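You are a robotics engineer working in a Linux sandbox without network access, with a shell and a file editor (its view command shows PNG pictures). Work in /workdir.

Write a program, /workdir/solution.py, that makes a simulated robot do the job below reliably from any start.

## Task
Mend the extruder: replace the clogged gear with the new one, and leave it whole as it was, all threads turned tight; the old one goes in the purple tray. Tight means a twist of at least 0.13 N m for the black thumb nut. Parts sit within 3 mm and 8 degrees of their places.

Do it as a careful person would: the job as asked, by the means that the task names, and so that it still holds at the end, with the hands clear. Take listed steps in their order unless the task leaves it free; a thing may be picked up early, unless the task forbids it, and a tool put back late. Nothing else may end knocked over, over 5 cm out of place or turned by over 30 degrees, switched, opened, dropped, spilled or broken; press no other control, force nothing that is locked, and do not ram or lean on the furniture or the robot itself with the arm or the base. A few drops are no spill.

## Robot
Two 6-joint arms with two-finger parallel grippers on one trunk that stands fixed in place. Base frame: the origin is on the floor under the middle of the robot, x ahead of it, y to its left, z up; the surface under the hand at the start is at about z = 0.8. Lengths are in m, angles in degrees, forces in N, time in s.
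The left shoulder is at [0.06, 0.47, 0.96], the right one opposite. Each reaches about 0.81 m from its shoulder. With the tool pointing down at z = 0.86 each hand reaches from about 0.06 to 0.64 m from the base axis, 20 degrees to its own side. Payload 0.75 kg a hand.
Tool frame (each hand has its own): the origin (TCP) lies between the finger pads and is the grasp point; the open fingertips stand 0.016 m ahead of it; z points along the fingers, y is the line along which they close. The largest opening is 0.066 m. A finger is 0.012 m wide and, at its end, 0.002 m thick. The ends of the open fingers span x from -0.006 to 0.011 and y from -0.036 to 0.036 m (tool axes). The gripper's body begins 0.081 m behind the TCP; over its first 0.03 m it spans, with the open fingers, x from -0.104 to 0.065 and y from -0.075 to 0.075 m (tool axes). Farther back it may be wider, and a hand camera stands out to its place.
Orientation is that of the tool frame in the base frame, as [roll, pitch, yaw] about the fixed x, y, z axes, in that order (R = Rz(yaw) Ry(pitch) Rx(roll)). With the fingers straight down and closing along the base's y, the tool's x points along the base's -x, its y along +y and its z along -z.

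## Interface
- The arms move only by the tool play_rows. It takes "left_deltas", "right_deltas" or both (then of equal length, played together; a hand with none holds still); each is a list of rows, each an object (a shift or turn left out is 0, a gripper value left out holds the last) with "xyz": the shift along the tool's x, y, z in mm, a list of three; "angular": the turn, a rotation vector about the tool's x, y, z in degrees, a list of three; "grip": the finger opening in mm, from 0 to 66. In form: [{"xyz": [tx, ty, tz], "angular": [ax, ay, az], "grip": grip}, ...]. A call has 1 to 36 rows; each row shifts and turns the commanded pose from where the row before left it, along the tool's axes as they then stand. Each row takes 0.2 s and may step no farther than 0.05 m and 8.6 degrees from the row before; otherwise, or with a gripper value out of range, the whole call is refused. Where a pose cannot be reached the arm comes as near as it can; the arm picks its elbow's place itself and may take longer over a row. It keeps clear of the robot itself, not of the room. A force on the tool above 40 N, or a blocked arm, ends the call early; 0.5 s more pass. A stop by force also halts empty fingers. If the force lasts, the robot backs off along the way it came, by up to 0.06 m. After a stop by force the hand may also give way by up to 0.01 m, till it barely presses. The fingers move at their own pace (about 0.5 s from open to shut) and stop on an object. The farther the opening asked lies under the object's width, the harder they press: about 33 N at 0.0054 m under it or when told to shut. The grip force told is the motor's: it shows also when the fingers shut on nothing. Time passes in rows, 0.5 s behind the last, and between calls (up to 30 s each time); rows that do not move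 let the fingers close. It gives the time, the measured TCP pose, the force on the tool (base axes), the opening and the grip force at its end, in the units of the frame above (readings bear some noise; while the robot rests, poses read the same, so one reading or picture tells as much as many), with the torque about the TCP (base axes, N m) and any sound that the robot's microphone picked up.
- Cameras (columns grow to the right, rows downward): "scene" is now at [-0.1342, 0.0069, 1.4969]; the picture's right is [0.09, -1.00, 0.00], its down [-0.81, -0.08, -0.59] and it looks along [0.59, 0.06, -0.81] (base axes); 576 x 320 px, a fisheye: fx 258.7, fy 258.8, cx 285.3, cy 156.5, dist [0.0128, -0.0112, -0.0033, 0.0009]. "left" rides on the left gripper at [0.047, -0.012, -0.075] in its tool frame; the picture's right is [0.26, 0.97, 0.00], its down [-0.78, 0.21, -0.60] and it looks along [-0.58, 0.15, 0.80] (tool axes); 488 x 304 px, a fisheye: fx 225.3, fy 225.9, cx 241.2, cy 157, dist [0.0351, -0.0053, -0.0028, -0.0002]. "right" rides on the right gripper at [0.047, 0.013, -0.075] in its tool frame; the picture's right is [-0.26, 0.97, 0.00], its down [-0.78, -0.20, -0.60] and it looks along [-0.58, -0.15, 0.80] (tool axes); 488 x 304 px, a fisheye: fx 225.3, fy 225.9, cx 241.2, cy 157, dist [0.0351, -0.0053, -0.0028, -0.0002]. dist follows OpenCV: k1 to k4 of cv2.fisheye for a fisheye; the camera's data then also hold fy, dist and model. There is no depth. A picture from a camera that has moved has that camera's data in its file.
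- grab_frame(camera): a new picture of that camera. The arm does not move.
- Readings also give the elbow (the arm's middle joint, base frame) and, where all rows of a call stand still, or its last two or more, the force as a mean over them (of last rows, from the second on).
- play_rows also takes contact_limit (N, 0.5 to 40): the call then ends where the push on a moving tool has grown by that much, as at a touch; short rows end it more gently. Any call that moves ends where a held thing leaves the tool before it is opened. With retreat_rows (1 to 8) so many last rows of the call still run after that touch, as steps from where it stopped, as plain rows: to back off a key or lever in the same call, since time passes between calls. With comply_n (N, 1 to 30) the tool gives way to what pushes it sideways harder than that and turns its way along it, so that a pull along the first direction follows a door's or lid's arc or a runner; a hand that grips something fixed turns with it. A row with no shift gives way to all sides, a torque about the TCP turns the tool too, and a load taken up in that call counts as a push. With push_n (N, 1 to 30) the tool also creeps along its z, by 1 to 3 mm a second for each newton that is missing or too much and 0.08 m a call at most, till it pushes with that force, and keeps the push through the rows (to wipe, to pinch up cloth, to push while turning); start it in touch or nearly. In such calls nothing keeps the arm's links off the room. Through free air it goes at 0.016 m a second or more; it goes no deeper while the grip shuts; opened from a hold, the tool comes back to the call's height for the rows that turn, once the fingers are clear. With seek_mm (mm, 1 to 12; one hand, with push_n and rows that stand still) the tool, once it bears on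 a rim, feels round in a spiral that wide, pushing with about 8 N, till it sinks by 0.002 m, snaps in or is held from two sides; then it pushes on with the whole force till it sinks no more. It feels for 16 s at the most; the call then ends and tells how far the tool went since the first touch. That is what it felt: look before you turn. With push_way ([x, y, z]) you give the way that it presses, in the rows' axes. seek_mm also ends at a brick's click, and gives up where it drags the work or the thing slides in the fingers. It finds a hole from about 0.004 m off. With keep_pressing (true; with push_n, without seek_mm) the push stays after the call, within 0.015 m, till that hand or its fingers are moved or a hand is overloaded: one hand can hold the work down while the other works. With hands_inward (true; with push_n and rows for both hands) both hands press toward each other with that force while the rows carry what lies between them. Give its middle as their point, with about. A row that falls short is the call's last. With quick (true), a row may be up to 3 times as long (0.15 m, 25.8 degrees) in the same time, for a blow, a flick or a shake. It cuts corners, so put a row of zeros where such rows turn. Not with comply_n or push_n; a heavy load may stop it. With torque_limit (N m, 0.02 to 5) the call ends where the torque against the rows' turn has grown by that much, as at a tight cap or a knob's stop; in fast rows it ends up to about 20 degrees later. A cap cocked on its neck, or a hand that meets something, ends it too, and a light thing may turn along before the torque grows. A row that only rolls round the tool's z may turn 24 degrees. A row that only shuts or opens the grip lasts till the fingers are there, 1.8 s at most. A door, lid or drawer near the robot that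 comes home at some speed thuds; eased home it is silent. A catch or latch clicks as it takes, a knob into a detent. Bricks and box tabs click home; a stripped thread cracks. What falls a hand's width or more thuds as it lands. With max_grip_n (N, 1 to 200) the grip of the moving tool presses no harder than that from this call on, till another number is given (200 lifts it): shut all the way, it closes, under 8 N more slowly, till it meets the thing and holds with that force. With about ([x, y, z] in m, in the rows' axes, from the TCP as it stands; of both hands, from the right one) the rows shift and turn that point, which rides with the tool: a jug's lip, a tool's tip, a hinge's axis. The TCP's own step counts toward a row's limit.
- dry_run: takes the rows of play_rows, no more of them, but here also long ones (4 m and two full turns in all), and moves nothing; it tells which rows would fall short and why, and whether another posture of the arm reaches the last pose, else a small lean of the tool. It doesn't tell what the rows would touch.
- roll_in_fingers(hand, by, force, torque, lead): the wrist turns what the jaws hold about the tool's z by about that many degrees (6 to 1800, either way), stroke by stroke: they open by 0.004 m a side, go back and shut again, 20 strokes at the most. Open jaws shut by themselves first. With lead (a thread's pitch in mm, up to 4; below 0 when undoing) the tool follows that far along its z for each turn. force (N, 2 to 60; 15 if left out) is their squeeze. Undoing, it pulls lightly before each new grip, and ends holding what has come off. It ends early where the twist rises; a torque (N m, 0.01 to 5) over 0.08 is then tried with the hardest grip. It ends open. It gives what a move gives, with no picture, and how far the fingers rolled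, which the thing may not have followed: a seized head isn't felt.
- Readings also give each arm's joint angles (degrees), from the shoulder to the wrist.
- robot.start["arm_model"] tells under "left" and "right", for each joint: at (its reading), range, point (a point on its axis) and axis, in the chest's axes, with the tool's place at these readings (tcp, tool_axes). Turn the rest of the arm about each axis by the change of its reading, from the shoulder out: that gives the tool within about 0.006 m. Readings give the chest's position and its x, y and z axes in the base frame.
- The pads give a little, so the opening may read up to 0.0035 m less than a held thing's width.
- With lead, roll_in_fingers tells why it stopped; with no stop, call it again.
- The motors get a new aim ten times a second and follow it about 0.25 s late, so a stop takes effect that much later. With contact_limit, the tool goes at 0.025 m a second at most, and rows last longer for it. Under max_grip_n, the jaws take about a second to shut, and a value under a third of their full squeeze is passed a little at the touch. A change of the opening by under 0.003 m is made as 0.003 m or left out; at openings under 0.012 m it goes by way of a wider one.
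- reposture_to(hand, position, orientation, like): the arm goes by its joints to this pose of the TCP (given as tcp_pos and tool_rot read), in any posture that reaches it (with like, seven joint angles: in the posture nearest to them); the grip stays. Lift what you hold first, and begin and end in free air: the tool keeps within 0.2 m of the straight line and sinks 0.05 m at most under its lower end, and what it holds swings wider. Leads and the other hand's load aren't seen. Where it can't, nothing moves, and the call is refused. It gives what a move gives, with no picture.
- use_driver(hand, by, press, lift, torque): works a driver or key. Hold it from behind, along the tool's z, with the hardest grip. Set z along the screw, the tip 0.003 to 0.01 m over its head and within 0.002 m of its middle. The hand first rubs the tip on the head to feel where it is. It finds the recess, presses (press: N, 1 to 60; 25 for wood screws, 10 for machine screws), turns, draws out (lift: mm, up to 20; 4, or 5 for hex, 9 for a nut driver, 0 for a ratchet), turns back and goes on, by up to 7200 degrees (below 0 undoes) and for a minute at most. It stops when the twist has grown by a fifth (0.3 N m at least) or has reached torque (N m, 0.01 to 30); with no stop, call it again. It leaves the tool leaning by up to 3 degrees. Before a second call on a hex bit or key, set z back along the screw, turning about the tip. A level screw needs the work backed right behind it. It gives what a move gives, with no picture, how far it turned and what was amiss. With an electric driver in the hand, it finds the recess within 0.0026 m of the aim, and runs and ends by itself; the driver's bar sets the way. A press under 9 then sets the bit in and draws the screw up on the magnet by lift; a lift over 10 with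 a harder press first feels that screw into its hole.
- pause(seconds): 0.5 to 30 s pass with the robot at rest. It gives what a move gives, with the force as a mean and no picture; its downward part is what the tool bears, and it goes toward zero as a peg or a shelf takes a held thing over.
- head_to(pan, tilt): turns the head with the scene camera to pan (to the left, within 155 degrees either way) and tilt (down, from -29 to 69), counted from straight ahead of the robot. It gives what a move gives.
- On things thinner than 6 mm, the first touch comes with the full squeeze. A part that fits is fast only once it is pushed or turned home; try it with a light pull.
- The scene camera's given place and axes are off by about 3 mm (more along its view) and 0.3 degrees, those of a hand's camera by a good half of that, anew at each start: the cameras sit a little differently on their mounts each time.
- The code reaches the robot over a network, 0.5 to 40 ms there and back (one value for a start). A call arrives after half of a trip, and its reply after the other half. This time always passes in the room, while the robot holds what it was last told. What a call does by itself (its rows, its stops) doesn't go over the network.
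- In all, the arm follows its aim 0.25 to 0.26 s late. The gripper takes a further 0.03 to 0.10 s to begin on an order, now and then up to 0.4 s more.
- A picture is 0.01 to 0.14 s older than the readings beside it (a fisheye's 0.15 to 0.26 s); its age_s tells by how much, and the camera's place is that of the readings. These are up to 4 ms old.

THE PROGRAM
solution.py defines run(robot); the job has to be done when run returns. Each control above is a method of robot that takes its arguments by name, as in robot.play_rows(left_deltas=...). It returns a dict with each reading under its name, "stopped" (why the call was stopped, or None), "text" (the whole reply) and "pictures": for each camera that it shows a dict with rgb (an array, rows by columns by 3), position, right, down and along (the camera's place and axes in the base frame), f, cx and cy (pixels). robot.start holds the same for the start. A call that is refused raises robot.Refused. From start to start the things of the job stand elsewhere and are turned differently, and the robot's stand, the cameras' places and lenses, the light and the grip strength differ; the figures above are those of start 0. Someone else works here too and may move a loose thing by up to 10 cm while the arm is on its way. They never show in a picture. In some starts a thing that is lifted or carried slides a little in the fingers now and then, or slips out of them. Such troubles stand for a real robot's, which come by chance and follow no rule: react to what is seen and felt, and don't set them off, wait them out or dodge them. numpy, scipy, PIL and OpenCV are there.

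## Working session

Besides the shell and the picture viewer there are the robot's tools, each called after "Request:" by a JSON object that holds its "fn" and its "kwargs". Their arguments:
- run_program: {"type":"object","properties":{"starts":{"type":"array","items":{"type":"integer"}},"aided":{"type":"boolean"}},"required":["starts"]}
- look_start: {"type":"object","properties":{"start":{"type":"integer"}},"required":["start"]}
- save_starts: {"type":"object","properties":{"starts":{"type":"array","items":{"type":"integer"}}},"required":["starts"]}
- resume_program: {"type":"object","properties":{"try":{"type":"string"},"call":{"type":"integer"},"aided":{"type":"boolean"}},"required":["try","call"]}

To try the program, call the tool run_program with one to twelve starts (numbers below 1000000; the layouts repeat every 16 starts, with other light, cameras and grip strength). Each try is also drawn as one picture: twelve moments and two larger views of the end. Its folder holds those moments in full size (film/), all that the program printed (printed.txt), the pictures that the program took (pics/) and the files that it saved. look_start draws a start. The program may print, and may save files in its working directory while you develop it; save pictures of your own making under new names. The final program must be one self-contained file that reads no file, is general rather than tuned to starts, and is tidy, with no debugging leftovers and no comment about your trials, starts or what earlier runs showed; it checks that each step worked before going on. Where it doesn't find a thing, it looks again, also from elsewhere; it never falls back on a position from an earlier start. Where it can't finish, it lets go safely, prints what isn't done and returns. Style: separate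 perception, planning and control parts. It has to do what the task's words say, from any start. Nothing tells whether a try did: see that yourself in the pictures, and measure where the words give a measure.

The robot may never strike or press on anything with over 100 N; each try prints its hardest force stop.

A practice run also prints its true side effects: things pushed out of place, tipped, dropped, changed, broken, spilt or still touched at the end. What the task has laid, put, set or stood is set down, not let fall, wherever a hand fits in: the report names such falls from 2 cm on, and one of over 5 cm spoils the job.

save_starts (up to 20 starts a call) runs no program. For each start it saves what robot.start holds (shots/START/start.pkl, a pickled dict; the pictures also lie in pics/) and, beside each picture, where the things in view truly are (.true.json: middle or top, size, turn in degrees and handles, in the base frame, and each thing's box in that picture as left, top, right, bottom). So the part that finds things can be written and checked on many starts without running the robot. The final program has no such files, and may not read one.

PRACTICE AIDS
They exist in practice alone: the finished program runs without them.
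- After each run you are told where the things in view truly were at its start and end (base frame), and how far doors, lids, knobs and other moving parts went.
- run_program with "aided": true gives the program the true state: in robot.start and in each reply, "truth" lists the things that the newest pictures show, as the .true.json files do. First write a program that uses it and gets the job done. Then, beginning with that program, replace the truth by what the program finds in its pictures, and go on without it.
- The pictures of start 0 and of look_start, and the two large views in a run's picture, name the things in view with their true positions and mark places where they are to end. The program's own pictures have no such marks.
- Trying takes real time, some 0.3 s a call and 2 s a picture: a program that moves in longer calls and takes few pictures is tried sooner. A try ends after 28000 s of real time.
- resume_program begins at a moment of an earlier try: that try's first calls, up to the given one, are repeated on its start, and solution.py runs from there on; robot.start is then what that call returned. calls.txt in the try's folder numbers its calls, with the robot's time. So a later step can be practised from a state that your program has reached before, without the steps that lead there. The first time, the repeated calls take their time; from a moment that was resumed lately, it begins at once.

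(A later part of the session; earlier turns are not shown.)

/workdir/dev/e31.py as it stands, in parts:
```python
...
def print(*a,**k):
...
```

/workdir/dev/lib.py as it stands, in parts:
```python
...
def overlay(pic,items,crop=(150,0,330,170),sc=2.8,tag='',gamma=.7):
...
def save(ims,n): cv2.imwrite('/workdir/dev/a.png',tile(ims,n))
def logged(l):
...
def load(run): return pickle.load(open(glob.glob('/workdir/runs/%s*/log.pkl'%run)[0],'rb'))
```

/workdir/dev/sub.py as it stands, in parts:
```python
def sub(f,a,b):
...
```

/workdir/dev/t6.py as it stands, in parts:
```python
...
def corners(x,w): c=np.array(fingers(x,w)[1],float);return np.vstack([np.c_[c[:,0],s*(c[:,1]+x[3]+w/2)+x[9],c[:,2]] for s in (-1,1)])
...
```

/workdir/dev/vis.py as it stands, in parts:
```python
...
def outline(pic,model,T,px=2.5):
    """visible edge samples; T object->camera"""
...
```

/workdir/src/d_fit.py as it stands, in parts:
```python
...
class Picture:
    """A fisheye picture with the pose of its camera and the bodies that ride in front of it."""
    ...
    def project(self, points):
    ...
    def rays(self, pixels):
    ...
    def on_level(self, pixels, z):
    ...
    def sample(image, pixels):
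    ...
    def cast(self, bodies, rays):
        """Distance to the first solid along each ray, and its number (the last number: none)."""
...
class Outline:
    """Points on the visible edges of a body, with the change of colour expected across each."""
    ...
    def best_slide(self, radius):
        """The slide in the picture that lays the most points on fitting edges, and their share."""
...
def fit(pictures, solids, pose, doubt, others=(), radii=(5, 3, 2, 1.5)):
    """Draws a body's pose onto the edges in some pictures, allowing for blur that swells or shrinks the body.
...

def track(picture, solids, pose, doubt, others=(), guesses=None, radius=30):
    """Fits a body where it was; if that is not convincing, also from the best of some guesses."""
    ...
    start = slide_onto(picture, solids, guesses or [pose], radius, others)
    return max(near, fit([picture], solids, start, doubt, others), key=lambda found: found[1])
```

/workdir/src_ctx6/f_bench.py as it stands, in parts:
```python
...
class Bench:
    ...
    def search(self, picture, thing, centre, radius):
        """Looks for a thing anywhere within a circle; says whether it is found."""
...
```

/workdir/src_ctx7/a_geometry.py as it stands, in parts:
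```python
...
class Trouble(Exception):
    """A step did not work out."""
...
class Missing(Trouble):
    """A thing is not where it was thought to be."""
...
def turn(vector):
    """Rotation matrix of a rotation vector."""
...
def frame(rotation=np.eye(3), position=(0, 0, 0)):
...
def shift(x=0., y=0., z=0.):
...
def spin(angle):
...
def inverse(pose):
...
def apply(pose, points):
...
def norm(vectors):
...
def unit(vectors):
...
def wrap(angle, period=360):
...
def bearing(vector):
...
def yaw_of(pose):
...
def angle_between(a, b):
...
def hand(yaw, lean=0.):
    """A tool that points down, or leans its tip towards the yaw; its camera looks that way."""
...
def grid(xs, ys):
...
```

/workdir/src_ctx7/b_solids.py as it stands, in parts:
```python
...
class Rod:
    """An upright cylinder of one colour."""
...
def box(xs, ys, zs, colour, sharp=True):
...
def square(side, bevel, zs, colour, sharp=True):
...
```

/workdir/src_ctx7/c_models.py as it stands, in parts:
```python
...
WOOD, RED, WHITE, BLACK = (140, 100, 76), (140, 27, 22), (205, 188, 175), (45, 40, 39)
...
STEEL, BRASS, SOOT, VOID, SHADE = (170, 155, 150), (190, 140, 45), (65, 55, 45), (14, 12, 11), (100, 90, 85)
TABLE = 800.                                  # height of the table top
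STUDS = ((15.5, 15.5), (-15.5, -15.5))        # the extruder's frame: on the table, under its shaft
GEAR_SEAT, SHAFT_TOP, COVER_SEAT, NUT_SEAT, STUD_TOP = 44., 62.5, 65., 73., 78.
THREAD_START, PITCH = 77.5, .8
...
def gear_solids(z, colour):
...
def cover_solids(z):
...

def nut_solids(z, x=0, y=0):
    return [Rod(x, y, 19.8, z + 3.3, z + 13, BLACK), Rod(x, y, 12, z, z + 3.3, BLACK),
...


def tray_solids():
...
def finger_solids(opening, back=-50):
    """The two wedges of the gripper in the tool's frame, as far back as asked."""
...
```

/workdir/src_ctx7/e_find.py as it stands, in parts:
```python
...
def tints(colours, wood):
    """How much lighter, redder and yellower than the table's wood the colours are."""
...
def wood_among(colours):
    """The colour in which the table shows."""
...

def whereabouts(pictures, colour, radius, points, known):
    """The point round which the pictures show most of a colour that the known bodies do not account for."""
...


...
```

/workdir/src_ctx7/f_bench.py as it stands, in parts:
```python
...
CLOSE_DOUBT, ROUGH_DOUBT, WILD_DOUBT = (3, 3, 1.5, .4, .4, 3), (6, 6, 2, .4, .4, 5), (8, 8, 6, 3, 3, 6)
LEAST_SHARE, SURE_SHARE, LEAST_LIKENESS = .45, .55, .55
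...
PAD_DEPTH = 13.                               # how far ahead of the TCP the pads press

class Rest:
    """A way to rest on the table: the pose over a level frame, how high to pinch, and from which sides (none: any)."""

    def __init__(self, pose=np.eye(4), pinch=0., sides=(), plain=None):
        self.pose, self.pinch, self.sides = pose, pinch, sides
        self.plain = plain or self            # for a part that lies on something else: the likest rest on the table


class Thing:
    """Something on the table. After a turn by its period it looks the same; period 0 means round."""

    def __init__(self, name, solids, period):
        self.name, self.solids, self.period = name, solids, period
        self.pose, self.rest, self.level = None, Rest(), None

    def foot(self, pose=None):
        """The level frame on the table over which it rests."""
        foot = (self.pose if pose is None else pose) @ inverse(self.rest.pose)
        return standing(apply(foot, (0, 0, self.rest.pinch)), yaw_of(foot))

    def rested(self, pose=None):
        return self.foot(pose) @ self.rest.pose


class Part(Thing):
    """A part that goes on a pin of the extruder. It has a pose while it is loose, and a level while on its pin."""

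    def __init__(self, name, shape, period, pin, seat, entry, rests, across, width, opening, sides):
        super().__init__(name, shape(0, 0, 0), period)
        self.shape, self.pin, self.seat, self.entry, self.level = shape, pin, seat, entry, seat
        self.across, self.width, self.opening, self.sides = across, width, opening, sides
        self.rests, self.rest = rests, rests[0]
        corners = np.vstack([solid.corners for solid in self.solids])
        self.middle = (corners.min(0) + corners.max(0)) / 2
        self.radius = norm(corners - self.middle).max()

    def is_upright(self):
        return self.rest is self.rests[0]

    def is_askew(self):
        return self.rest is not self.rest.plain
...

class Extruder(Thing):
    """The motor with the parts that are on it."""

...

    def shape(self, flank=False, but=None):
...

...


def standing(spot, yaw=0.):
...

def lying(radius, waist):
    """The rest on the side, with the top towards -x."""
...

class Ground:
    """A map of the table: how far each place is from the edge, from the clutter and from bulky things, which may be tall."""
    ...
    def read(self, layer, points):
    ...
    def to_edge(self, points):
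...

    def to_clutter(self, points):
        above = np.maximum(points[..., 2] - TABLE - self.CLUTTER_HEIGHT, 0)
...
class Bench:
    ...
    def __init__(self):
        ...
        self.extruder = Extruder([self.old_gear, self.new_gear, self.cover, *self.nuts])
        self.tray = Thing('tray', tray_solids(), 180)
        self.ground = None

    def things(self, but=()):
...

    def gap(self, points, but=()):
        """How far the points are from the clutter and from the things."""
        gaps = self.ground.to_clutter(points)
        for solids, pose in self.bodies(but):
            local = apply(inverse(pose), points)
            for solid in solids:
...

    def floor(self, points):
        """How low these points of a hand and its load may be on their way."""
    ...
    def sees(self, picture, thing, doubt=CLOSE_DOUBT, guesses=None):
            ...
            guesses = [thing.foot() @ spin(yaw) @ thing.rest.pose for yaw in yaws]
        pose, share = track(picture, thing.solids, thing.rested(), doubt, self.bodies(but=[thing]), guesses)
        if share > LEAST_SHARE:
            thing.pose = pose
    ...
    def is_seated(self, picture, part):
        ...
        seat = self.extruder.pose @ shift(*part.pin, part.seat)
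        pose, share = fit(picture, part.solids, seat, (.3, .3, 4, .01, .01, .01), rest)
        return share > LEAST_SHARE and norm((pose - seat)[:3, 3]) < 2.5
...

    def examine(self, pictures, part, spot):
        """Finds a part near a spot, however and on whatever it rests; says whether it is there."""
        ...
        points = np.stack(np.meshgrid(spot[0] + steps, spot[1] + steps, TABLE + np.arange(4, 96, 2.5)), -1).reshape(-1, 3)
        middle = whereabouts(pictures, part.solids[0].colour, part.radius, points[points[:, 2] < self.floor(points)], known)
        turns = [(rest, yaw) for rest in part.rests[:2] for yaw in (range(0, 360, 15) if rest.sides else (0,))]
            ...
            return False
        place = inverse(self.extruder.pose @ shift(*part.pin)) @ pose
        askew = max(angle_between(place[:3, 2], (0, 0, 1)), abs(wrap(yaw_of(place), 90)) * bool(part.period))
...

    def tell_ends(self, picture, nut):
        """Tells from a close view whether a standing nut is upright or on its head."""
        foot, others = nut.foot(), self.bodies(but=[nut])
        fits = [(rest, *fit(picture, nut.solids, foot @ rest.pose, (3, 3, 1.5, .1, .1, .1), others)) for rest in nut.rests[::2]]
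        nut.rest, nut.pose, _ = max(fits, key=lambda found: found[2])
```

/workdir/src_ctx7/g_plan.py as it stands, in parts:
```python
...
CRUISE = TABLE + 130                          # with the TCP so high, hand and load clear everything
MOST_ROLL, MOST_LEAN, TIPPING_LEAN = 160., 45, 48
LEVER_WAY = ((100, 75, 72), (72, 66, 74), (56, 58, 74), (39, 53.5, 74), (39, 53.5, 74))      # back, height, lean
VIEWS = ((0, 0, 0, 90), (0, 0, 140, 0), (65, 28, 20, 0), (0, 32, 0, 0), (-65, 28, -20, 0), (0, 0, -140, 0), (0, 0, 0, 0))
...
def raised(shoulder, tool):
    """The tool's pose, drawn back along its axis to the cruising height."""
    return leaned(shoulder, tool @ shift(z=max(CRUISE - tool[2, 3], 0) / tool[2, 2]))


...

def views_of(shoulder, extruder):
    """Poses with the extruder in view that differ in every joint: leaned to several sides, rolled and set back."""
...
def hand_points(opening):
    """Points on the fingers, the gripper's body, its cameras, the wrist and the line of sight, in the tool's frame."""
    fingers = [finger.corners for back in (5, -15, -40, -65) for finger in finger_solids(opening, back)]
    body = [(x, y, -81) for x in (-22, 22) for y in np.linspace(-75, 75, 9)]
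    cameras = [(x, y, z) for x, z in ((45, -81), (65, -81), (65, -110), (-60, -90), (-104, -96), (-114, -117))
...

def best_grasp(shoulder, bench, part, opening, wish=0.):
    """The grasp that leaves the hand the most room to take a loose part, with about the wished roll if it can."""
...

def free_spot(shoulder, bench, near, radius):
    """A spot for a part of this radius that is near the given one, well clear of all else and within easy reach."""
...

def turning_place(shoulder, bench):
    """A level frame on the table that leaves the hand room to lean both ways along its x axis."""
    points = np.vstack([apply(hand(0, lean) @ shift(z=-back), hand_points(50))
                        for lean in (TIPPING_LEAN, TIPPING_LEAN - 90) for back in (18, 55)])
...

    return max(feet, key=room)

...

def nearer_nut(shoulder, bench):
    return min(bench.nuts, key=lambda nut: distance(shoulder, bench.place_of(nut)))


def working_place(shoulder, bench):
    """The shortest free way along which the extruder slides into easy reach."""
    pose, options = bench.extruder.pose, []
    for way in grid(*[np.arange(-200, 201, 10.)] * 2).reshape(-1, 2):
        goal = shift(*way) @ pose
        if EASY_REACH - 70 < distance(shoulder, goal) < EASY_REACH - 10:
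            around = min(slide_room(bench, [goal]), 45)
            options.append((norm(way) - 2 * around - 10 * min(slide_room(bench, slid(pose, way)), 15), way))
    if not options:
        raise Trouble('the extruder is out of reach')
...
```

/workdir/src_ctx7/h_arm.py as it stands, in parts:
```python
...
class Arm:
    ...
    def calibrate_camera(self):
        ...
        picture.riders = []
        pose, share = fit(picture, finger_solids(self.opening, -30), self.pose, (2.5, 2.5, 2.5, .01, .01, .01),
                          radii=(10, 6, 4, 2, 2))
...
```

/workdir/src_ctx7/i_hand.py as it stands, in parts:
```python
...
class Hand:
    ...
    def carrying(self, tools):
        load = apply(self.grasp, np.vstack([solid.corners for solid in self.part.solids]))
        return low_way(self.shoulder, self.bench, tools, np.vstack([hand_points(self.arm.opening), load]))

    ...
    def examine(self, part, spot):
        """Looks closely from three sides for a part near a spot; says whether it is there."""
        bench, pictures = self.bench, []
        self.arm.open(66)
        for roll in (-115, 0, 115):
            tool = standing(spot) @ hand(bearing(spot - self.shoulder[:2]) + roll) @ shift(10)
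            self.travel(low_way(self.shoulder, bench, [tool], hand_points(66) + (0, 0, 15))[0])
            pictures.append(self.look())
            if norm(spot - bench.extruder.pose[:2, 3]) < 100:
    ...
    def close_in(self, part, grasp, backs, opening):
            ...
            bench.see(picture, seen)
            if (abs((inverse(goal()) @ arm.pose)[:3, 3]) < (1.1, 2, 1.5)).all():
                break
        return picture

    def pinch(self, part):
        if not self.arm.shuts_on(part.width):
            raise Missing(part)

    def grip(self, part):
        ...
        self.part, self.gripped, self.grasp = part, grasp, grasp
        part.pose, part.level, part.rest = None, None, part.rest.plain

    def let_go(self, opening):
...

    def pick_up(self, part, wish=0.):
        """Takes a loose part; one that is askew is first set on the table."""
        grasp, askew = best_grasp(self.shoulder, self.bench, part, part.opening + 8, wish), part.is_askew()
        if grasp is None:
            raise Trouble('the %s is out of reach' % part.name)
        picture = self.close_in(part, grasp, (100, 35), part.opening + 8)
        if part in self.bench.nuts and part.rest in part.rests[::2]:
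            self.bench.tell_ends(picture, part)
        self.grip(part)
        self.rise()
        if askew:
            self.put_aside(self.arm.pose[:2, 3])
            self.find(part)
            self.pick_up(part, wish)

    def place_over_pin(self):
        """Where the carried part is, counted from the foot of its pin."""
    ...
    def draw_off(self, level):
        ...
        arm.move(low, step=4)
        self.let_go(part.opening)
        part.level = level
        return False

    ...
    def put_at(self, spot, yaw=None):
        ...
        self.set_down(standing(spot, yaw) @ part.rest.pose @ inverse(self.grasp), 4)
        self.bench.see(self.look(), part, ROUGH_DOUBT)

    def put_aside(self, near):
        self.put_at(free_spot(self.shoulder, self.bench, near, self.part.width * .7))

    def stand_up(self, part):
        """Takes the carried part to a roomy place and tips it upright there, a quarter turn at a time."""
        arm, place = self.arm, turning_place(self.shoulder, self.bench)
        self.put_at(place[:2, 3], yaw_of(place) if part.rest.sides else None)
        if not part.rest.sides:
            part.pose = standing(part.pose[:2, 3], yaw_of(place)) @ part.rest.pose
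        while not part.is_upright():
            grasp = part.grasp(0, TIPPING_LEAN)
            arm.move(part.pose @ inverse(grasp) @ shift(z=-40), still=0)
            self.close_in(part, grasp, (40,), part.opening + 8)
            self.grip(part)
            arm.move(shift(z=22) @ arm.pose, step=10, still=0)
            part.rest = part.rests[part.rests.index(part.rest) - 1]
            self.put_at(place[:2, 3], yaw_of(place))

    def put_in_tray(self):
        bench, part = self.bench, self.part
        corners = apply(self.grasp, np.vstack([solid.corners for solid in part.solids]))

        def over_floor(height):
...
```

```bash
cd /workdir && python3 - <<'E'
exec(open('dev/sub.py').read())
sub('f_bench.py','fit(picture, part.solids, seat','fit([picture], part.solids, seat')
sub('f_bench.py','*fit(picture, nut.solids','*fit([picture], nut.solids')
sub('h_arm.py','fit(picture, finger_solids','fit([picture], finger_solids')
s=open('src/e_find.py').read()
a=s.index('def whereabouts(')
s=s[:a]+'''def whereabouts(pictures, colour, radius, points, known, on_table):
    """The points at which the pictures show a blob of a colour that the known bodies do not account for, the best first."""
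    score = 0
    for picture in pictures:
        bodies, pixels = [*known, *picture.riders], grid(np.arange(0., picture.height, 2), np.arange(0., picture.width, 2))[..., ::-1]
        hits = picture.cast(bodies, picture.rays(pixels.reshape(-1, 2)))[1].reshape(pixels.shape[:2])
        expected = tints([solid.colour for solids, _ in bodies for solid in solids] + [WOOD], WOOD)[hits]
        places, colours = picture.project(points), picture.rgb[::2, ::2]
        shown = tints(colours, wood_among(Picture.sample(picture.rgb, places[None, ::20])[0]))
        surprise = np.clip(norm(shown - expected) - norm(shown - tints(colour, WOOD)), -.1, .3)
        surprise[(hits == hits.max()) & ~on_table(picture.on_level(pixels, TABLE))] = -.1
        blur = .3 * radius * picture.focus[0] / norm(points.mean(0) - picture.pose[:3, 3])
        blobs = cv2.GaussianBlur(surprise, (0, 0), blur) - cv2.GaussianBlur(surprise, (0, 0), 3 * blur)
        score += ndimage.map_coordinates(blobs, places.T[::-1] / 2, order=1)
    for _ in range(3):
        best = points[score.argmax()]
        score[norm(points - best) < 1.5 * radius] = -1
        yield best


def attitude(pictures, part, middle, known):
    """Fits a part whose middle is about known, however it is turned. Gives its pose and the share of its outline."""
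    def suits(guess):
        outlines = [Outline(picture, part.solids, guess, known) for picture in pictures]
        scores = [(outline.best_slide(7.5)[1], len(outline)) for outline in outlines if len(outline) >= 8]
        return sum(score * count for score, count in scores) / sum((count for _, count in scores), 20)

    def best_fit(guesses, radii):
        return max((fit(pictures, part.solids, guess, (4, 4, 4, 12, 12, 12), known, radii) for guess in guesses),
                   key=lambda found: found[1])

    def turned(pose, turns):
        return [pose @ shift(*part.middle) @ each @ shift(*-part.middle) for each in turns]

    tilts = [spin(yaw) @ frame(turn([0, tilt, 0])) @ spin(twist)
             for tilt, step in ((0, 360), (22, 60), (45, 30), (68, 24), (90, 20)) for yaw in range(0, 360 - 2 * tilt * (tilt == 90), step)
             for twist in ((0, 30, 60) if part.period else (0,))]
    guesses = sorted(turned(shift(*middle - part.middle), tilts), key=suits, reverse=True)
    pose, _ = best_fit(guesses[:6], (8, 6, 4, 3, 2, 1.5))
    return best_fit(turned(pose, [np.eye(4), spin(90) if part.period else frame(turn([180, 0, 0]))]), (3, 2, 1.5))


'''
open('src/e_find.py','w').write(s)
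s=open('src/f_bench.py').read()
a=s.index('        middle = whereabouts(');b=s.index('        place = inverse(self.extruder.pose @ shift(*part.pin)) @ pose')
s=s[:a]+'''        points = points[(points[:, 2] < self.floor(points)) & self.ground.on_table(points)]
        for middle in whereabouts(pictures, part.solids[0].colour, part.radius, points, known, self.ground.on_table) if len(points) else ():
            pose, share = attitude(pictures, part, middle, known)
            if share > SURE_SHARE:
                break
        else:
            return False
'''+s[b:]
open('src/f_bench.py','w').write(s)
sub('f_bench.py','''    def to_clutter(self, points):''','''    def on_table(self, points):
        return self.to_edge(points) > 10

    def to_clutter(self, points):''')
E
cat > dev/t51.py <<'E'
import os
os.environ['OMP_NUM_THREADS']=os.environ['OPENBLAS_NUM_THREADS']='1'
exec(open('/workdir/dev/lib.py').read())
cv2.setNumThreads(1)
C=pickle.load(open('/workdir/dev/cases.pkl','rb'))
def setup(c):
    b=Bench();b.ground=Ground.__new__(Ground);vars(b.ground).update(c['ground'])
    for t in (b.extruder,b.tray,*b.extruder.parts):
        t.pose,t.level,r=c['exam']['state'][t.name]
        if hasattr(t,'rests'): t.rest=t.rests[r]
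    part=[p for p in b.extruder.parts if p.name==c['exam']['part']][0]
    return b,part,[logged(l) for l in c['pics']]
def one(k):
    c=C[k];b,part,pics=setup(c);spot=c['exam']['spot'];t0=time.time()
    known = [(b.extruder.shape(flank=True, but=part), b.extruder.pose), *b.bodies(but=[part, b.extruder])]
    steps = np.arange(-60, 61, 2.5)
    points = np.stack(np.meshgrid(spot[0] + steps, spot[1] + steps, TABLE + np.arange(4, 96, 2.5)), -1).reshape(-1, 3)
    points = points[(points[:, 2] < b.floor(points)) & b.ground.on_table(points)]
    res=[]
    if len(points):
      for m in whereabouts(pics,part.solids[0].colour,part.radius,points,known,b.ground.on_table):
        T,sh=attitude(pics,part,m,known);res.append((m,T,sh,[Outline(p,part.solids,T,known).pixels for p in pics],apply(T,part.middle)))
        if sh>.75: break
    return k,res,time.time()-t0
if __name__=='__main__':
    from multiprocessing import Pool
    ks=eval(sys.argv[1]);R={}
    for k,res,dt in Pool(2).imap(one,ks):
        c=C[k];t=c['truth'];R[k]=res
        s='%d %s %s '%(k,c['run'],c['exam']['part'][:8])+('z%d t%d'%(1000*t['centre'][2]-800,t['tilt']) if t else '--')
        for m,T,sh,px,mid in res:
            s+=' | %.2f n%d'%(sh,sum(map(len,px)))
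            if t and (sh>.5 or len(res)==1): e=mid-1000*np.array(t['centre']);s+=' e(%.0f,%.0f,%.0f) t%.0f'%(*e,angle_between(T[:3,2],(0,0,1)))
        print(s,'%.0fs'%dt,flush=True)
    pickle.dump(R,open('/workdir/dev/res51.pkl','wb'))
E
timeout 560 python3 dev/t51.py "[0,2,3,7,8,10,23,32,53,64,65,68,69,70,78,82,90,100,102,103,105,117,119,121,135,136,137,141,143,146,150,151,153,154,157,158,159,169,12,14,15,16,91,92,93,107,163,164]"
```

```text
0 48 first nu z6 t0 | 0.64 n108 e(8,-3,-1) t1 | 0.50 n109 | 0.18 n219 5s
2 48 first nu z6 t180 | 0.86 n140 e(8,-4,-2) t179 2s
3 48 first nu z80 t0 | 0.99 n178 e(9,-4,-0) t0 2s
7 48 first nu z80 t0 | 0.96 n199 e(9,-4,-0) t1 2s
8 48 first nu z6 t0 | 0.97 n177 e(8,-4,2) t1 3s
10 48 first nu z6 t0 | 0.66 n90 e(7,-4,1) t2 | 0.45 n95 | 0.32 n125 5s
23 48 first nu z6 t0 | 0.64 n99 e(8,-4,1) t179 | 0.50 n98 | 0.19 n224 6s
32 48 first nu z6 t180 | 0.60 n70 e(-100,-61,74) t129 | 0.70 n162 e(-101,-61,77) t1 | 0.26 n30 5s
53 48 first nu z6 t0 | 0.24 n14 | 0.74 n18 e(9,3,29) t69 | 0.86 n41 e(9,-6,-0) t165 6s
64 49 cover z21 t90 | 0.93 n293 e(-1,-4,6) t92 4s
65 49 cover z21 t90 | 0.85 n392 e(4,-3,2) t90 6s
68 50 new gear z54 t70 | 0.68 n139 e(-2,-1,-1) t109 | 0.00 n0 | 0.36 n155 4s
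69 50 new gear z51 t90 | 0.61 n148 e(-3,-1,0) t92 | 0.00 n0 | 0.36 n184 4s
70 50 new gear z51 t90 | 0.57 n135 e(-3,-1,-0) t79 | 0.00 n0 | 0.37 n154 4s
78 50 new gear z51 t90 | 0.65 n121 e(-2,-1,-0) t90 | 0.25 n73 | 0.39 n160 4s
82 50 new gear z51 t90 | 0.64 n146 e(-2,-1,-0) t79 | 0.24 n75 | 0.38 n141 4s
90 51 second n z6 t0 | 0.65 n104 e(-0,3,1) t177 | 0.28 n122 | 0.00 n0 4s
100 52 first nu z81 t24 | 0.93 n202 e(3,1,1) t27 2s
102 52 first nu z81 t9 | 0.95 n204 e(2,1,1) t10 2s
103 52 first nu z84 t0 | 0.99 n198 e(3,2,1) t0 2s
105 52 first nu z6 t0 | 0.87 n165 e(2,0,0) t0 2s
117 52 first nu z80 t0 | 0.95 n204 e(2,2,0) t0 2s
119 52 first nu z82 t39 | 1.00 n186 e(2,1,1) t40 2s
121 52 first nu z6 t180 | 0.80 n104 e(2,1,-3) t4 2s
135 53 cover z21 t90 | 0.85 n292 e(3,-9,3) t90 5s
136 53 cover z4 t180 | 0.85 n273 e(3,-9,-1) t0 5s
137 53 cover z4 t180 | 0.91 n307 e(3,-8,-0) t1 5s
141 53 cover z4 t0 | 0.88 n326 e(3,-10,-0) t5 5s
143 53 cover z21 t90 | 0.87 n366 e(2,-7,1) t90 5s
146 54 new gear z7 t90 | 0.90 n141 e(-3,4,-0) t91 2s
150 54 new gear z10 t0 | 0.90 n111 e(-1,6,-1) t5 3s
151 54 new gear z10 t0 | 0.21 n57 | 0.00 n0 | 0.00 n0 3s
153 54 new gear z11 t64 | 0.34 n37 | 0.00 n0 | 0.16 n50 5s
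154 54 new gear z7 t90 | 0.09 n75 | 0.00 n0 | 0.35 n134 3s
157 55 second n z84 t0 | 1.00 n200 e(-0,4,-1) t0 3s
158 55 second n z6 t180 | 0.60 n90 e(-1,3,-2) t179 | 0.59 n98 e(-1,4,3) t179 | 0.31 n15 5s
159 55 second n z6 t180 | 0.75 n126 e(-1,3,-3) t179 | 0.71 n132 e(-1,3,1) t177 | 0.23 n79 7s
169 55 second n z10 t90 | 0.61 n165 e(4,2,-1) t90 | 0.42 n147 | 0.25 n72 6s
12 48 first nu -- | 0.00 n120 | 0.01 n115 | 0.01 n124 6s
14 48 first nu -- | 0.00 n122 | 0.00 n111 | 0.01 n139 5s
15 48 first nu -- | 0.00 n138 | 0.01 n121 | 0.03 n138 5s
16 48 first nu -- | 0.17 n108 | 0.14 n11 | 0.05 n104 5s
91 51 second n -- 0s
92 51 second n -- | 0.18 n188 | 0.12 n202 | 0.14 n131 8s
93 51 second n -- | 0.01 n130 | 0.00 n101 | 0.00 n105 6s
107 52 first nu -- | 0.56 n107 | 0.62 n87 | 0.18 n147 6s
163 55 second n -- | 0.00 n0 | 0.13 n24 | 0.00 n3 4s
164 55 second n -- | 0.01 n118 | 0.02 n123 | 0.04 n107 7s
```

```bash
cd /workdir && cat > dev/t52.py <<'E'
import sys
exec(open('/workdir/dev/t51.py').read().split("if __name__")[0])
R=pickle.load(open('/workdir/dev/res51.pkl','rb'));ims=[]
for k in eval(sys.argv[1]):
    b,part,pics=setup(C[k])
    for j,p in enumerate(pics):
        ex=Outline(p,b.extruder.solids,b.extruder.pose).pixels[::3]
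        ims.append(overlay(p,[r[3][j] for r in R[k]][:2]+[np.zeros((0,2))]*(2-len(R[k][:2]))+[ex],(110,0,370,220),.92,'%d'%k))
save(ims,6)
E
python3 dev/t52.py "[32,53,151,153,154,107,0,169]"
```

```text
(no output)
```

View /workdir/dev/a.png

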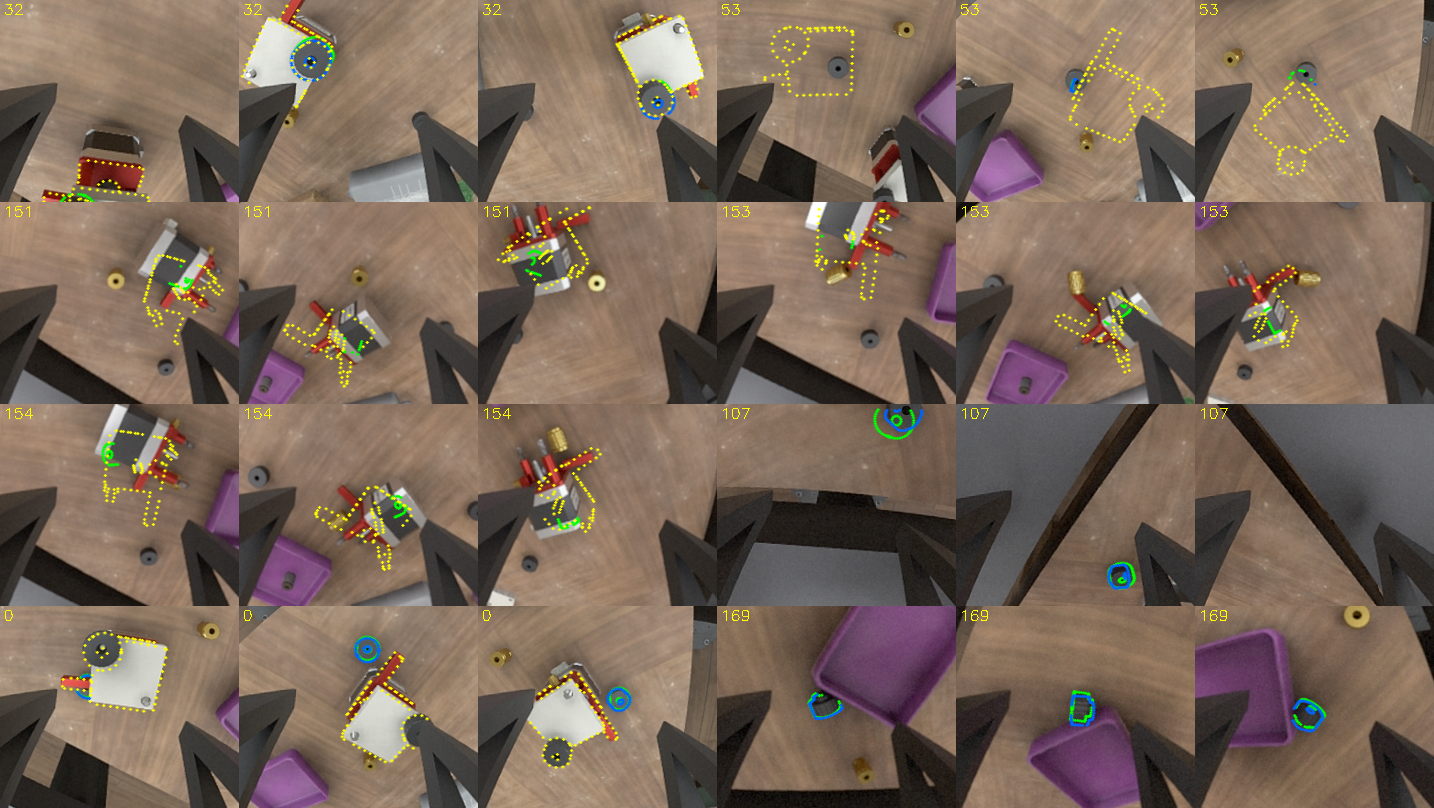

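```bash
cd /workdir && python3 dev/k.py 035_start49 286 296 extcov flp | cut -c1-150; python3 dev/k.py 035_start51 494 503 bla flp | cut -c1-150;cat > dev/t53.py <<'E'
exec(open('/workdir/dev/lib.py').read())
st=pickle.load(open('/workdir/shots/0/start.pkl','rb'));ch=Chain(st,'left');print(ch.limits)
L=load('035_start49');l=L[50];T=l['tool'];q=ch.solve(T,l['readings']);print(q)
for g in (raised(ch.shoulder,T),shift(z=50)@T@shift(z=-40),shift(z=80)@T):
    print(g[:3,3],ch.solve(g,q))
E
python3 dev/t53.py
```

```text
287 #49 put_at <358.9 309.3 876.9 y-162.3 t-0.5,1.9> extcov(357,312,21) y107 t90
287 fit[3] 0.46 n132 <357.5 307.9 822.3 y17.8 t54.9,16.4> moved [-0.3 -0.7 1.3]
288 > close_in cover <-0.2 0.0 16.0 y180.0 t38.3,0.0> (40) 64
291 #50 close_in <398.4 320.1 861.5 y-163.5 t40.8,12.6> 
291 fit[3] 0.30 n135 <354.6 311.5 821.3 y90.2 t56.0,12.1> moved [-2.9 3.6 0.3]
291 !!! RECOVER the cover is not where it was
292 !!! RECOVER a place is out of the left arm's reach
293 !!! RECOVER a place is out of the left arm's reach
294 !!! RECOVER a place is out of the left arm's reach
295 !!! RECOVER a place is out of the left arm's reach
494 #105 close_in <577.9 -121.0 894.2 y-7.9 t-32.6,42.4> blanut(321,128,6) y26 t0 blanut(404,155,6) y38 t0
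494 fit[4] 0.00 n0 <320.4 131.8 800.0 y-102.3 t0.0,0.0> moved [0. 0. 0.]
494 !!! RECOVER the second nut is not where it was
496 > find second nut
496 > examine second nut [320.4 131.8]
501 #106 examine <612.8 -88.8 875.5 y-141.5 t-39.5,38.8> 
501 fit[18] 0.00 n0 <305.8 95.8 800.0 y-97.0 t0.0,0.0> moved [0. 0. 0.]
501 !!! RECOVER a place is out of the left arm's reach
502 !!! RECOVER a place is out of the left arm's reach
503 !!! RECOVER a place is out of the left arm's reach
[[-175. -104.    2. -175. -105. -175.]
 [ 175.   70.  178.  175.  126.  175.]]
[  12.4    39.61   82.25   22.06  101.41 -155.18]
[471.55 342.73 930.  ] [   8.52   48.49   51.28   22.75  123.22 -149.77]
[426.91 328.9  938.2 ] [  10.77   37.94   69.21   22.8   115.57 -150.73]
[398.43 320.08 941.53] [  12.4    32.49   78.24   23.34  111.67 -150.71]
```

```bash
cd /workdir && python3 - <<'E'
exec(open('dev/sub.py').read())
# ---- perception
sub('e_find.py','''    return best_fit(turned(pose, [np.eye(4), spin(90) if part.period else frame(turn([180, 0, 0]))]), (3, 2, 1.5))
''','''    twin = spin(90) if part.period else frame(turn([180 * (pose[2, 2] < .7), 0, 0]))
    return best_fit(turned(pose, [np.eye(4), twin]), (3, 2, 1.5))
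''')
sub('e_find.py','''        return max((fit(pictures, part.solids, guess, (4, 4, 4, 12, 12, 12), known, radii) for guess in guesses),
                   key=lambda found: found[1])

    def turned(pose, turns):
        return [pose @ shift(*part.middle) @ each @ shift(*-part.middle) for each in turns]

    tilts = [spin(yaw) @ frame(turn([0, tilt, 0])) @ spin(twist)
             for tilt, step in ((0, 360), (22, 60), (45, 30), (68, 24), (90, 20)) for yaw in range(0, 360 - 2 * tilt * (tilt == 90), step)
             for twist in ((0, 30, 60) if part.period else (0,))]
    guesses = sorted(turned(shift(*middle - part.middle), tilts), key=suits, reverse=True)
''','''        return surest(fit(pictures, part.solids, guess, (4, 4, 4, 12, 12, 12), known, radii) for guess in guesses)

    def turned(pose, turns):
        return [pose @ shift(*part.middle) @ each @ shift(*-part.middle) for each in turns]

    tilts = [spin(yaw) @ frame(turn([0, tilt, 0])) @ spin(twist)
             for tilt, span, step in ((0, 1, 1), (22, 360, 60), (45, 360, 30), (68, 360, 24), (90, 180, 20))
             for yaw in range(0, span, step) for twist in ((0, 30, 60) if part.period else (0,))]
    guesses = sorted(turned(shift(*middle - part.middle), tilts), key=suits, reverse=True)
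''')
sub('e_find.py','''        bodies, pixels = [*known, *picture.riders], grid(np.arange(0., picture.height, 2), np.arange(0., picture.width, 2))[..., ::-1]
''','''        bodies = [*known, *picture.riders]
        pixels = grid(np.arange(0., picture.height, 2), np.arange(0., picture.width, 2))[..., ::-1]
''')
sub('d_fit.py','''def track(''','''def surest(fits):
    return max(fits, key=lambda found: found[1])


def track(''')
sub('d_fit.py','''max(near, fit([picture], solids, start, doubt, others), key=lambda found: found[1])''','''surest([near, fit([picture], solids, start, doubt, others)])''')
sub('c_models.py','''def nut_solids(''','''def shaded_cover_solids():
    """The cover as it shows on its edge against the light."""
    return [square(42, .3, (0, 8), SOOT), box((21, 21.02), (-21, 21), (0, 8), WHITE)]


def nut_solids(''')
s=open('src/f_bench.py').read()
a=s.index('class Rest:');b=s.index('class Extruder(')
s=s[:a]+'''class Rest:
    """A way to rest: the pose over a level frame on the table, how high to pinch, and from which sides (none: any)."""

    def __init__(self, pose=np.eye(4), pinch=0., sides=(), looks=()):
        self.pose, self.pinch, self.sides = pose, pinch, sides
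        self.looks = looks                    # other solids as which the thing may show

    def lifted(self, height):
        return Rest(shift(z=height) @ self.pose, self.pinch + height, self.sides, self.looks)


class Thing:
    """Something on the table. After a turn by its period it looks the same; period 0 means round."""

    def __init__(self, name, solids, period):
        self.name, self.solids, self.period = name, solids, period
        self.pose, self.rest, self.level = None, Rest(), None

    def foot(self, pose=None):
        """The level frame on the table over which it rests."""
        foot = (self.pose if pose is None else pose) @ inverse(self.rest.pose)
        return standing(apply(foot, (0, 0, self.rest.pinch)), yaw_of(foot))

    def rested(self, pose=None):
        return self.foot(pose) @ self.rest.pose

    def gap(self, points):
        """About how far the points are from it."""
        local = apply(inverse(self.pose), points)
        return np.min([norm(np.maximum(np.maximum(solid.corners.min(0) - local, local - solid.corners.max(0)), 0))
                       for solid in self.solids], 0)


class Part(Thing):
    """A part that goes on a pin of the extruder. It has a pose while it is loose, and a level while on its pin."""

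    def __init__(self, name, shape, period, pin, seat, entry, rests, across, opening, sides):
        super().__init__(name, shape(0, 0, 0), period)
        self.shape, self.pin, self.seat, self.entry, self.level = shape, pin, seat, entry, seat
        self.across, self.opening, self.sides = across, opening, sides
        self.rests, self.rest = rests, rests[0]
        self.corners = np.vstack([solid.corners for solid in self.solids])
        self.middle = (self.corners.min(0) + self.corners.max(0)) / 2
        self.radius = norm(self.corners - self.middle).max()

    def is_upright(self):
        return self.rest is self.rests[0]

    def is_askew(self):
        return self.rest not in self.rests

    def settle(self, pose, propped):
        """Takes the rest that is likest this pose; if it may be propped up on something, the pose itself."""
        rest = self.rest = self.rests[int(pose[2, 2] < .7)]
        if not self.is_upright():
            pose = max((pose @ spin(angle) for angle in range(0, 360, 90 if self.period else 3)), key=lambda twin: twin[2, 0])
        self.pose, self.level = pose, None
        flat = self.rested()
        lift = apply(pose, self.middle)[2] - apply(flat, self.middle)[2]
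        if propped and (lift > 5.5 or angle_between(pose[:3, 2], flat[:3, 2]) > 15):
            foot = standing(apply(pose, self.middle), yaw_of(self.foot()))
            self.rest = Rest(inverse(foot) @ pose, rest.pinch + lift, rest.sides, rest.looks)

    def grasp(self, side, lean=0.):
        """Its pose in the frame of a tool that takes it with this yaw and lean, the fingertips clear of the table."""
        tool = shift(z=self.rest.pinch) @ hand(side, lean) @ shift(-self.across, 0, -PAD_DEPTH)
        lowest = apply(tool, finger_solids(0)[0].corners)[:, 2].min()
        return inverse(shift(z=max(1.5 - lowest, 0)) @ tool) @ self.rest.pose

    def breadth(self, grasp):
        """About the opening of the fingers that hold it so."""
        return np.ptp(apply(grasp, self.corners)[:, 1]) - 1


'''+s[b:]
a=s.index('def lying(');b=s.index('class Ground:')
s=s[:a]+'''def lying(radius, waist, looks=()):
    """The rest on the side, with the top towards -x."""
    return Rest(frame(turn([0, -90, 0]), (waist, 0, radius)), radius, (0, 180, 90, 270), looks)


def make_nut(name, stud):
    on_its_head = Rest(frame(turn([0, 180, 0]), (0, 0, 13)), 5.5)
    return Part(name, nut_solids, 0, stud, NUT_SEAT, THREAD_START, [Rest(pinch=7.3), lying(10, 8.5), on_its_head], .7, 35, ())


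def make_gear(name, colour):
    return Part(name, lambda z, x, y: gear_solids(z, colour), 0, (0, 0), GEAR_SEAT, SHAFT_TOP,
                [Rest(pinch=15), lying(7.5, 11)], 2, 26, (45, 225))


def make_cover():
    sides = (90, 180, 0, 270)
    return Part('cover', lambda z, x, y: cover_solids(z), 180, (0, 0), COVER_SEAT, STUD_TOP,
                [Rest(pinch=5.5, sides=sides), lying(21, 4, [shaded_cover_solids()])], 2.5, 56, sides)


def make_post():
    """The post that stands free; it is no loose part, but serves as a handle."""
    return Part('post', lambda z, x, y: [Rod(x, y, 8.6, z, z + 21, RED)], 0, STUDS[1], GEAR_SEAT, GEAR_SEAT,
                [Rest(pinch=11)], 2, 24, (45, 225))


'''+s[b:]
a=s.index('    def gap(self, points, but=()):');b=s.index('    def floor(')
s=s[:a]+'''    def gap(self, points, but=()):
        """How far the points are from the clutter and from the things."""
        return np.min([self.ground.to_clutter(points)] + [thing.gap(points) for thing in self.things(but)], 0)

'''+s[b:]
a=s.index('    def examine(self');b=s.index('    def tell_ends(')
s=s[:a]+'''    def search(self, pictures, part, spot):
        """The pose of a part near a spot, however and on whatever it rests; None if the pictures do not show it."""
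        known = [(self.extruder.shape(flank=True, but=part), self.extruder.pose), *self.bodies(but=[part, self.extruder])]
        steps = np.arange(-60, 61, 2.5)
        points = np.stack(np.meshgrid(spot[0] + steps, spot[1] + steps, TABLE + np.arange(4, 96, 2.5)), -1).reshape(-1, 3)
        points = points[(points[:, 2] < self.floor(points)) & self.ground.on_table(points)]
        twins = [apply(self.place_of(nut), nut.middle) for nut in self.nuts if part in self.nuts and nut is not part]
        best = None, SURE_SHARE
        for middle in whereabouts(pictures, part, points, known, self.ground.on_table) if len(points) else ():
            pose, share = attitude(pictures, part, middle, known)
            if all(norm(apply(pose, part.middle) - twin) > 10 for twin in twins):
                best = surest([best, (pose, share)])
            if best[1] > .75:
                break
        return best[0]

    def examine(self, pictures, part, spot):
        """Says whether the pictures show a part near a spot, and notes how it rests, loose or on its pin."""
        pose = self.search(pictures, part, spot)
        if pose is None:
            return False
        place = inverse(self.extruder.pose @ shift(*part.pin)) @ pose
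        askew = max(angle_between(place[:3, 2], (0, 0, 1)), abs(wrap(yaw_of(place), 180)) * bool(part.period))
        if norm(place[:2, 3]) > 3 or askew > 10 or place[2, 3] > part.entry + 2.5:
            part.settle(pose, self.gap(apply(pose, [part.middle]), but=[part])[0] < part.radius + 3)
        elif part.level is None:
            level = part.entry if part in self.nuts else part.seat if place[2, 3] < part.seat + 3 else place[2, 3]
            part.pose, part.rest, part.level = None, part.rests[0], level
        return True

'''+s[b:]
open('src/f_bench.py','w').write(s)
sub('e_find.py','def whereabouts(pictures, colour, radius, points, known, on_table):\n    """The points at which the pictures show a blob of a colour that the known bodies do not account for, the best first."""',
 'def whereabouts(pictures, part, points, known, on_table):\n    """The points at which blobs of a part\'s colour show that the known bodies do not account for, the best first."""')
sub('e_find.py','tints(colour, WOOD)), -.1, .3)','tints(part.solids[0].colour, WOOD)), -.1, .3)')
sub('e_find.py','blur = .3 * radius *','blur = .3 * part.radius *')
sub('e_find.py','< 1.5 * radius] = -1','< 1.5 * part.radius] = -1')
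sub('f_bench.py','''        pose, share = track(picture, thing.solids, thing.rested(), doubt, self.bodies(but=[thing]), guesses)
''','''        pose, share = surest(track(picture, solids, thing.rested(), doubt, self.bodies(but=[thing]), guesses)
                             for solids in (thing.solids, *thing.rest.looks))
''')
sub('f_bench.py',"""        self.tray = Thing('tray', tray_solids(), 180)
""","""        self.post, self.tray = make_post(), Thing('tray', tray_solids(), 180)
""")
# ---- planning
sub('g_plan.py','''    """The tool's pose, drawn back along its axis to the cruising height."""
    return leaned(shoulder, tool @ shift(z=max(CRUISE - tool[2, 3], 0) / tool[2, 2]))
''','''    """The tool's pose, drawn back a little along its axis and lifted to the cruising height."""
    back = tool @ shift(z=-np.clip(CRUISE - tool[2, 3], 0, 40))
    return leaned(shoulder, shift(z=max(CRUISE - back[2, 3], 0)) @ back)
''')
sub('g_plan.py','''def views_of(''','''def close_views(shoulder, bench, spot):
    """Three poses from which the hand's camera has a spot closely in view, each from another side."""
    tools = [standing(spot) @ hand(bearing(spot - shoulder[:2]) + roll) @ shift(10, 0, -60) for roll in (-115, 0, 115)]
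    return [low_way(shoulder, bench, [leaned(shoulder, tool, 60)], hand_points(66) + (0, 0, 15))[0] for tool in tools]


def views_of(''')
sub('g_plan.py','''    fingers = [finger.corners for back in (5, -15, -40, -65) for finger in finger_solids(opening, back)]
''','''    fingers = [np.linspace(tip, root, 14) for finger in finger_solids(opening, -65)
               for tip, root in zip(*(np.r_[end, (end[:2] + end[2:]) / 2] for end in np.split(finger.corners, 2)))]
''')
s=open('src/g_plan.py').read()
a=s.index('def best_grasp(');b=s.index('def free_spot(')
s=s[:a]+'''def swept_points(tool, opening, breadth):
    """Points that the hand passes as it comes to this pose and shuts."""
    points = hand_points(opening)
    return np.vstack([apply(tool @ shift(z=-back), points) for back in (0, 10, 25, 50, 80)]
                     + [apply(tool, hand_points(between)) for between in np.linspace(breadth, opening, 3)[:2]])


def best_grasp(shoulder, bench, part, wish=0.):
    """The grasp and opening that leave the hand the most room to take a loose part, with about the wished roll."""
    out, options = outward(shoulder, part.pose) - yaw_of(part.foot()), []
    for rank, side in enumerate(part.rest.sides or out + np.arange(-150, 151, 15)):
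        roll, lean = wrap(side - out), least_lean(shoulder, part, [part.pose], side)
        if lean is None or abs(roll) > MOST_ROLL:
            continue
        grasp = part.grasp(side, lean)
        cost = lean + .02 * abs(roll - wish) + 2 * rank * bool(part.rest.sides)
        if part.period and part.is_upright():
            cost += 100 * (abs(roll_for(shoulder, bench.extruder.pose @ hand(side))) > MOST_ROLL - 8)
        for slack, risk in ((SLACK, 0), (10, 13)):
            opening = min(part.breadth(grasp) + slack, 66)
            gaps = bench.gap(swept_points(part.pose @ inverse(grasp), opening, part.breadth(grasp)), but=[part])
            options.append((cost + risk - 2 * min(gaps.min(), 22) + (gaps < 1.5).sum(), grasp, opening))
    if not options:
        raise Trouble('the %s is out of reach' % part.name)
    return min(options, key=lambda option: option[0])[1:]


def is_crowded(shoulder, bench, part):
    """Whether a part lies so close beside the extruder that the fingers have no room."""
    grasp, opening = best_grasp(shoulder, bench, part)
    swept = swept_points(part.pose @ inverse(grasp), opening, part.breadth(grasp))
    return apply(part.pose, part.corners)[:, 2].min() < TABLE + 20 and bench.extruder.gap(swept).min() < 7


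'''+s[b:]
open('src/g_plan.py','w').write(s)
sub('g_plan.py','''MOST_ROLL, MOST_LEAN, TIPPING_LEAN = 160., 45, 48
''','''MOST_REACH = 720.                             # so far from the shoulder a leaning hand gets
MOST_ROLL, MOST_LEAN, TIPPING_LEAN = 160., 45, 48
SLACK = 22.                                   # how much wider than a loose part the fingers open
''')
sub('g_plan.py','''def turning_place(shoulder, bench):
    """A level frame on the table that leaves the hand room to lean both ways along its x axis."""
''','''def turning_place(shoulder, bench, tool):
    """A level frame on the table that leaves the hand room to lean both ways along its x axis.

    The wrist must be able to roll to the given pose of the tool in that frame, if there is one.
    """
''')
sub('g_plan.py','''    return max(feet, key=room)''','''    return max((foot for foot in feet if tool is None or abs(roll_for(shoulder, foot @ tool)) < MOST_ROLL), key=room)''')
sub('g_plan.py','''def working_place(shoulder, bench):
    """The shortest free way along which the extruder slides into easy reach."""
    pose, options = bench.extruder.pose, []
    for way in grid(*[np.arange(-200, 201, 10.)] * 2).reshape(-1, 2):
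        goal = shift(*way) @ pose
        if EASY_REACH - 70 < distance(shoulder, goal) < EASY_REACH - 10:
            around = min(slide_room(bench, [goal]), 45)
            options.append((norm(way) - 2 * around - 10 * min(slide_room(bench, slid(pose, way)), 15), way))
''','''def handle(shoulder, bench):
    """The topmost part of the extruder, by which it is slid."""
    nuts = sorted(bench.nuts, key=lambda nut: distance(shoulder, bench.place_of(nut)))
    return next(part for part in (*nuts, bench.cover, bench.post) if part.level == part.seat)


def working_place(shoulder, bench, shunned=()):
    """The shortest free way along which the extruder slides into easy reach, and well away from some parts."""
    pose, options = bench.extruder.pose, []
    for way in grid(*[np.arange(-200, 201, 10.)] * 2).reshape(-1, 2):
        goal = shift(*way) @ pose
        if EASY_REACH - 150 < distance(shoulder, goal) < EASY_REACH - 10:
            cost = norm(way) - 2 * min(slide_room(bench, [goal]), 45) - 10 * min(slide_room(bench, slid(pose, way)), 15)
            for part in shunned:
                apart = pose[:2, 3] - apply(part.pose, part.middle)[:2]
                cost += 5 * max(100 + part.radius - norm(apart + way), 0) + 5 * max(-unit(apart) @ way, 0)
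            options.append((cost, way))
''')
sub('g_plan.py','''def nearer_nut(shoulder, bench):
    return min(bench.nuts, key=lambda nut: distance(shoulder, bench.place_of(nut)))


''','')
# ---- hand
sub('i_hand.py','''        load = apply(self.grasp, np.vstack([solid.corners for solid in self.part.solids]))
''','''        load = apply(self.grasp, self.part.corners)
''')
sub('i_hand.py','''        for roll in (-115, 0, 115):
            tool = standing(spot) @ hand(bearing(spot - self.shoulder[:2]) + roll) @ shift(10)
            self.travel(low_way(self.shoulder, bench, [tool], hand_points(66) + (0, 0, 15))[0])
''','''        for tool in close_views(self.shoulder, bench, spot):
            self.travel(tool)
''')
sub('i_hand.py','''        bench, pictures = self.bench, []
        self.arm.open(66)
''','''        bench, pictures = self.bench, []
        if norm(spot - self.shoulder[:2]) > MOST_REACH or not bench.ground.on_table(spot):
            return False
        self.arm.open(66)
''')
sub('i_hand.py','> 860:','> MOST_REACH + 100:')
sub('i_hand.py','''            if (abs((inverse(goal()) @ arm.pose)[:3, 3]) < (1.1, 2, 1.5)).all():
                break
        return picture

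    def pinch(self, part):
        if not self.arm.shuts_on(part.width):
''','''            miss = abs((inverse(goal()) @ arm.pose)[:3, 3])
            if (miss < (1.1, 2, 1.5)).all():
                break
        if miss.max() > 6:
            raise Missing(seen)
        return picture

    def pinch(self, part):
        if not self.arm.shuts_on(part.breadth(inverse(self.arm.pose) @ self.bench.place_of(part))):
''')
sub('i_hand.py','''        part.pose, part.level, part.rest = None, None, part.rest.plain
''','''        part.pose, part.level = None, None
        if part.is_askew():
            part.rest = part.rest.lifted(-apply(part.rest.pose, part.corners)[:, 2].min())
''')
s=open('src/i_hand.py').read()
a=s.index('    def pick_up(');b=s.index('    def place_over_pin(')
s=s[:a]+'''    def pick_up(self, part, wish=0.):
        grasp, opening = best_grasp(self.shoulder, self.bench, part, wish)
        picture = self.close_in(part, grasp, (100, 35), opening)
        if part in self.bench.nuts and part.rest in part.rests[::2]:
            self.bench.tell_ends(picture, part)
        self.grip(part)
        self.rise()

    def lean(self):
        """How far the hand leans when the carried part has its rest."""
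        return angle_between((self.part.rest.pose @ inverse(self.grasp))[:3, 2], (0, 0, -1))

'''+s[b:]
open('src/i_hand.py','w').write(s)
sub('i_hand.py','''        self.let_go(part.opening)
        part.pose = place
''','''        self.let_go(max(part.opening, arm.opening + 10))
        part.pose = place
''')
sub('i_hand.py','''        self.bench.see(self.look(), part, ROUGH_DOUBT)

    def put_aside(self, near):
        self.put_at(free_spot(self.shoulder, self.bench, near, self.part.width * .7))
''','''        if part.is_askew() or not self.bench.sees(self.look(), part, ROUGH_DOUBT):
            self.find(part)

    def put_aside(self, near):
        self.put_at(free_spot(self.shoulder, self.bench, near, self.part.radius))
''')
s=open('src/i_hand.py').read()
a=s.index('    def stand_up(');b=s.index('    def put_in_tray(')
s=s[:a]+'''    def stand_up(self, part):
        """Takes the carried part to a roomy place and tips it a quarter turn towards upright there."""
        arm, rest = self.arm, part.rest
        place = turning_place(self.shoulder, self.bench, rest.pose @ inverse(self.grasp) if rest.sides else None)
        self.put_at(place[:2, 3], yaw_of(place) if rest.sides else None)
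        if not rest.sides:
            part.pose = standing(part.foot()[:2, 3], yaw_of(place)) @ part.rest.pose
        if part.rest is rest and abs(wrap(yaw_of(part.foot()) - yaw_of(place))) < 20:
            grasp = part.grasp(0, TIPPING_LEAN)
            self.travel(part.pose @ inverse(grasp) @ shift(z=-40), still=0)
            self.close_in(part, grasp, (40,), part.breadth(grasp) + SLACK)
            self.grip(part)
            arm.move(shift(z=22) @ arm.pose, step=10, still=0)
            part.rest = part.rests[part.rests.index(rest) - 1]
            self.put_at(place[:2, 3], yaw_of(place))
            self.find(part)

'''+s[b:]
open('src/i_hand.py','w').write(s)
sub('i_hand.py','''        corners = apply(self.grasp, np.vstack([solid.corners for solid in part.solids]))
''','''        corners = apply(self.grasp, part.corners)
''')
E
grep -n "nearer_nut\|\.width\|plain" src/*.py | grep -v "self.width\|picture.width"
```

```text
src/j_job.py:45:            worker.drag(nearer_nut(worker.shoulder, bench), working_place(worker.shoulder, bench))
src/j_job.py:96:        nut = nearer_nut(worker.shoulder, bench)
src/j_job.py:111:        nut = nearer_nut(worker.shoulder, bench)
```

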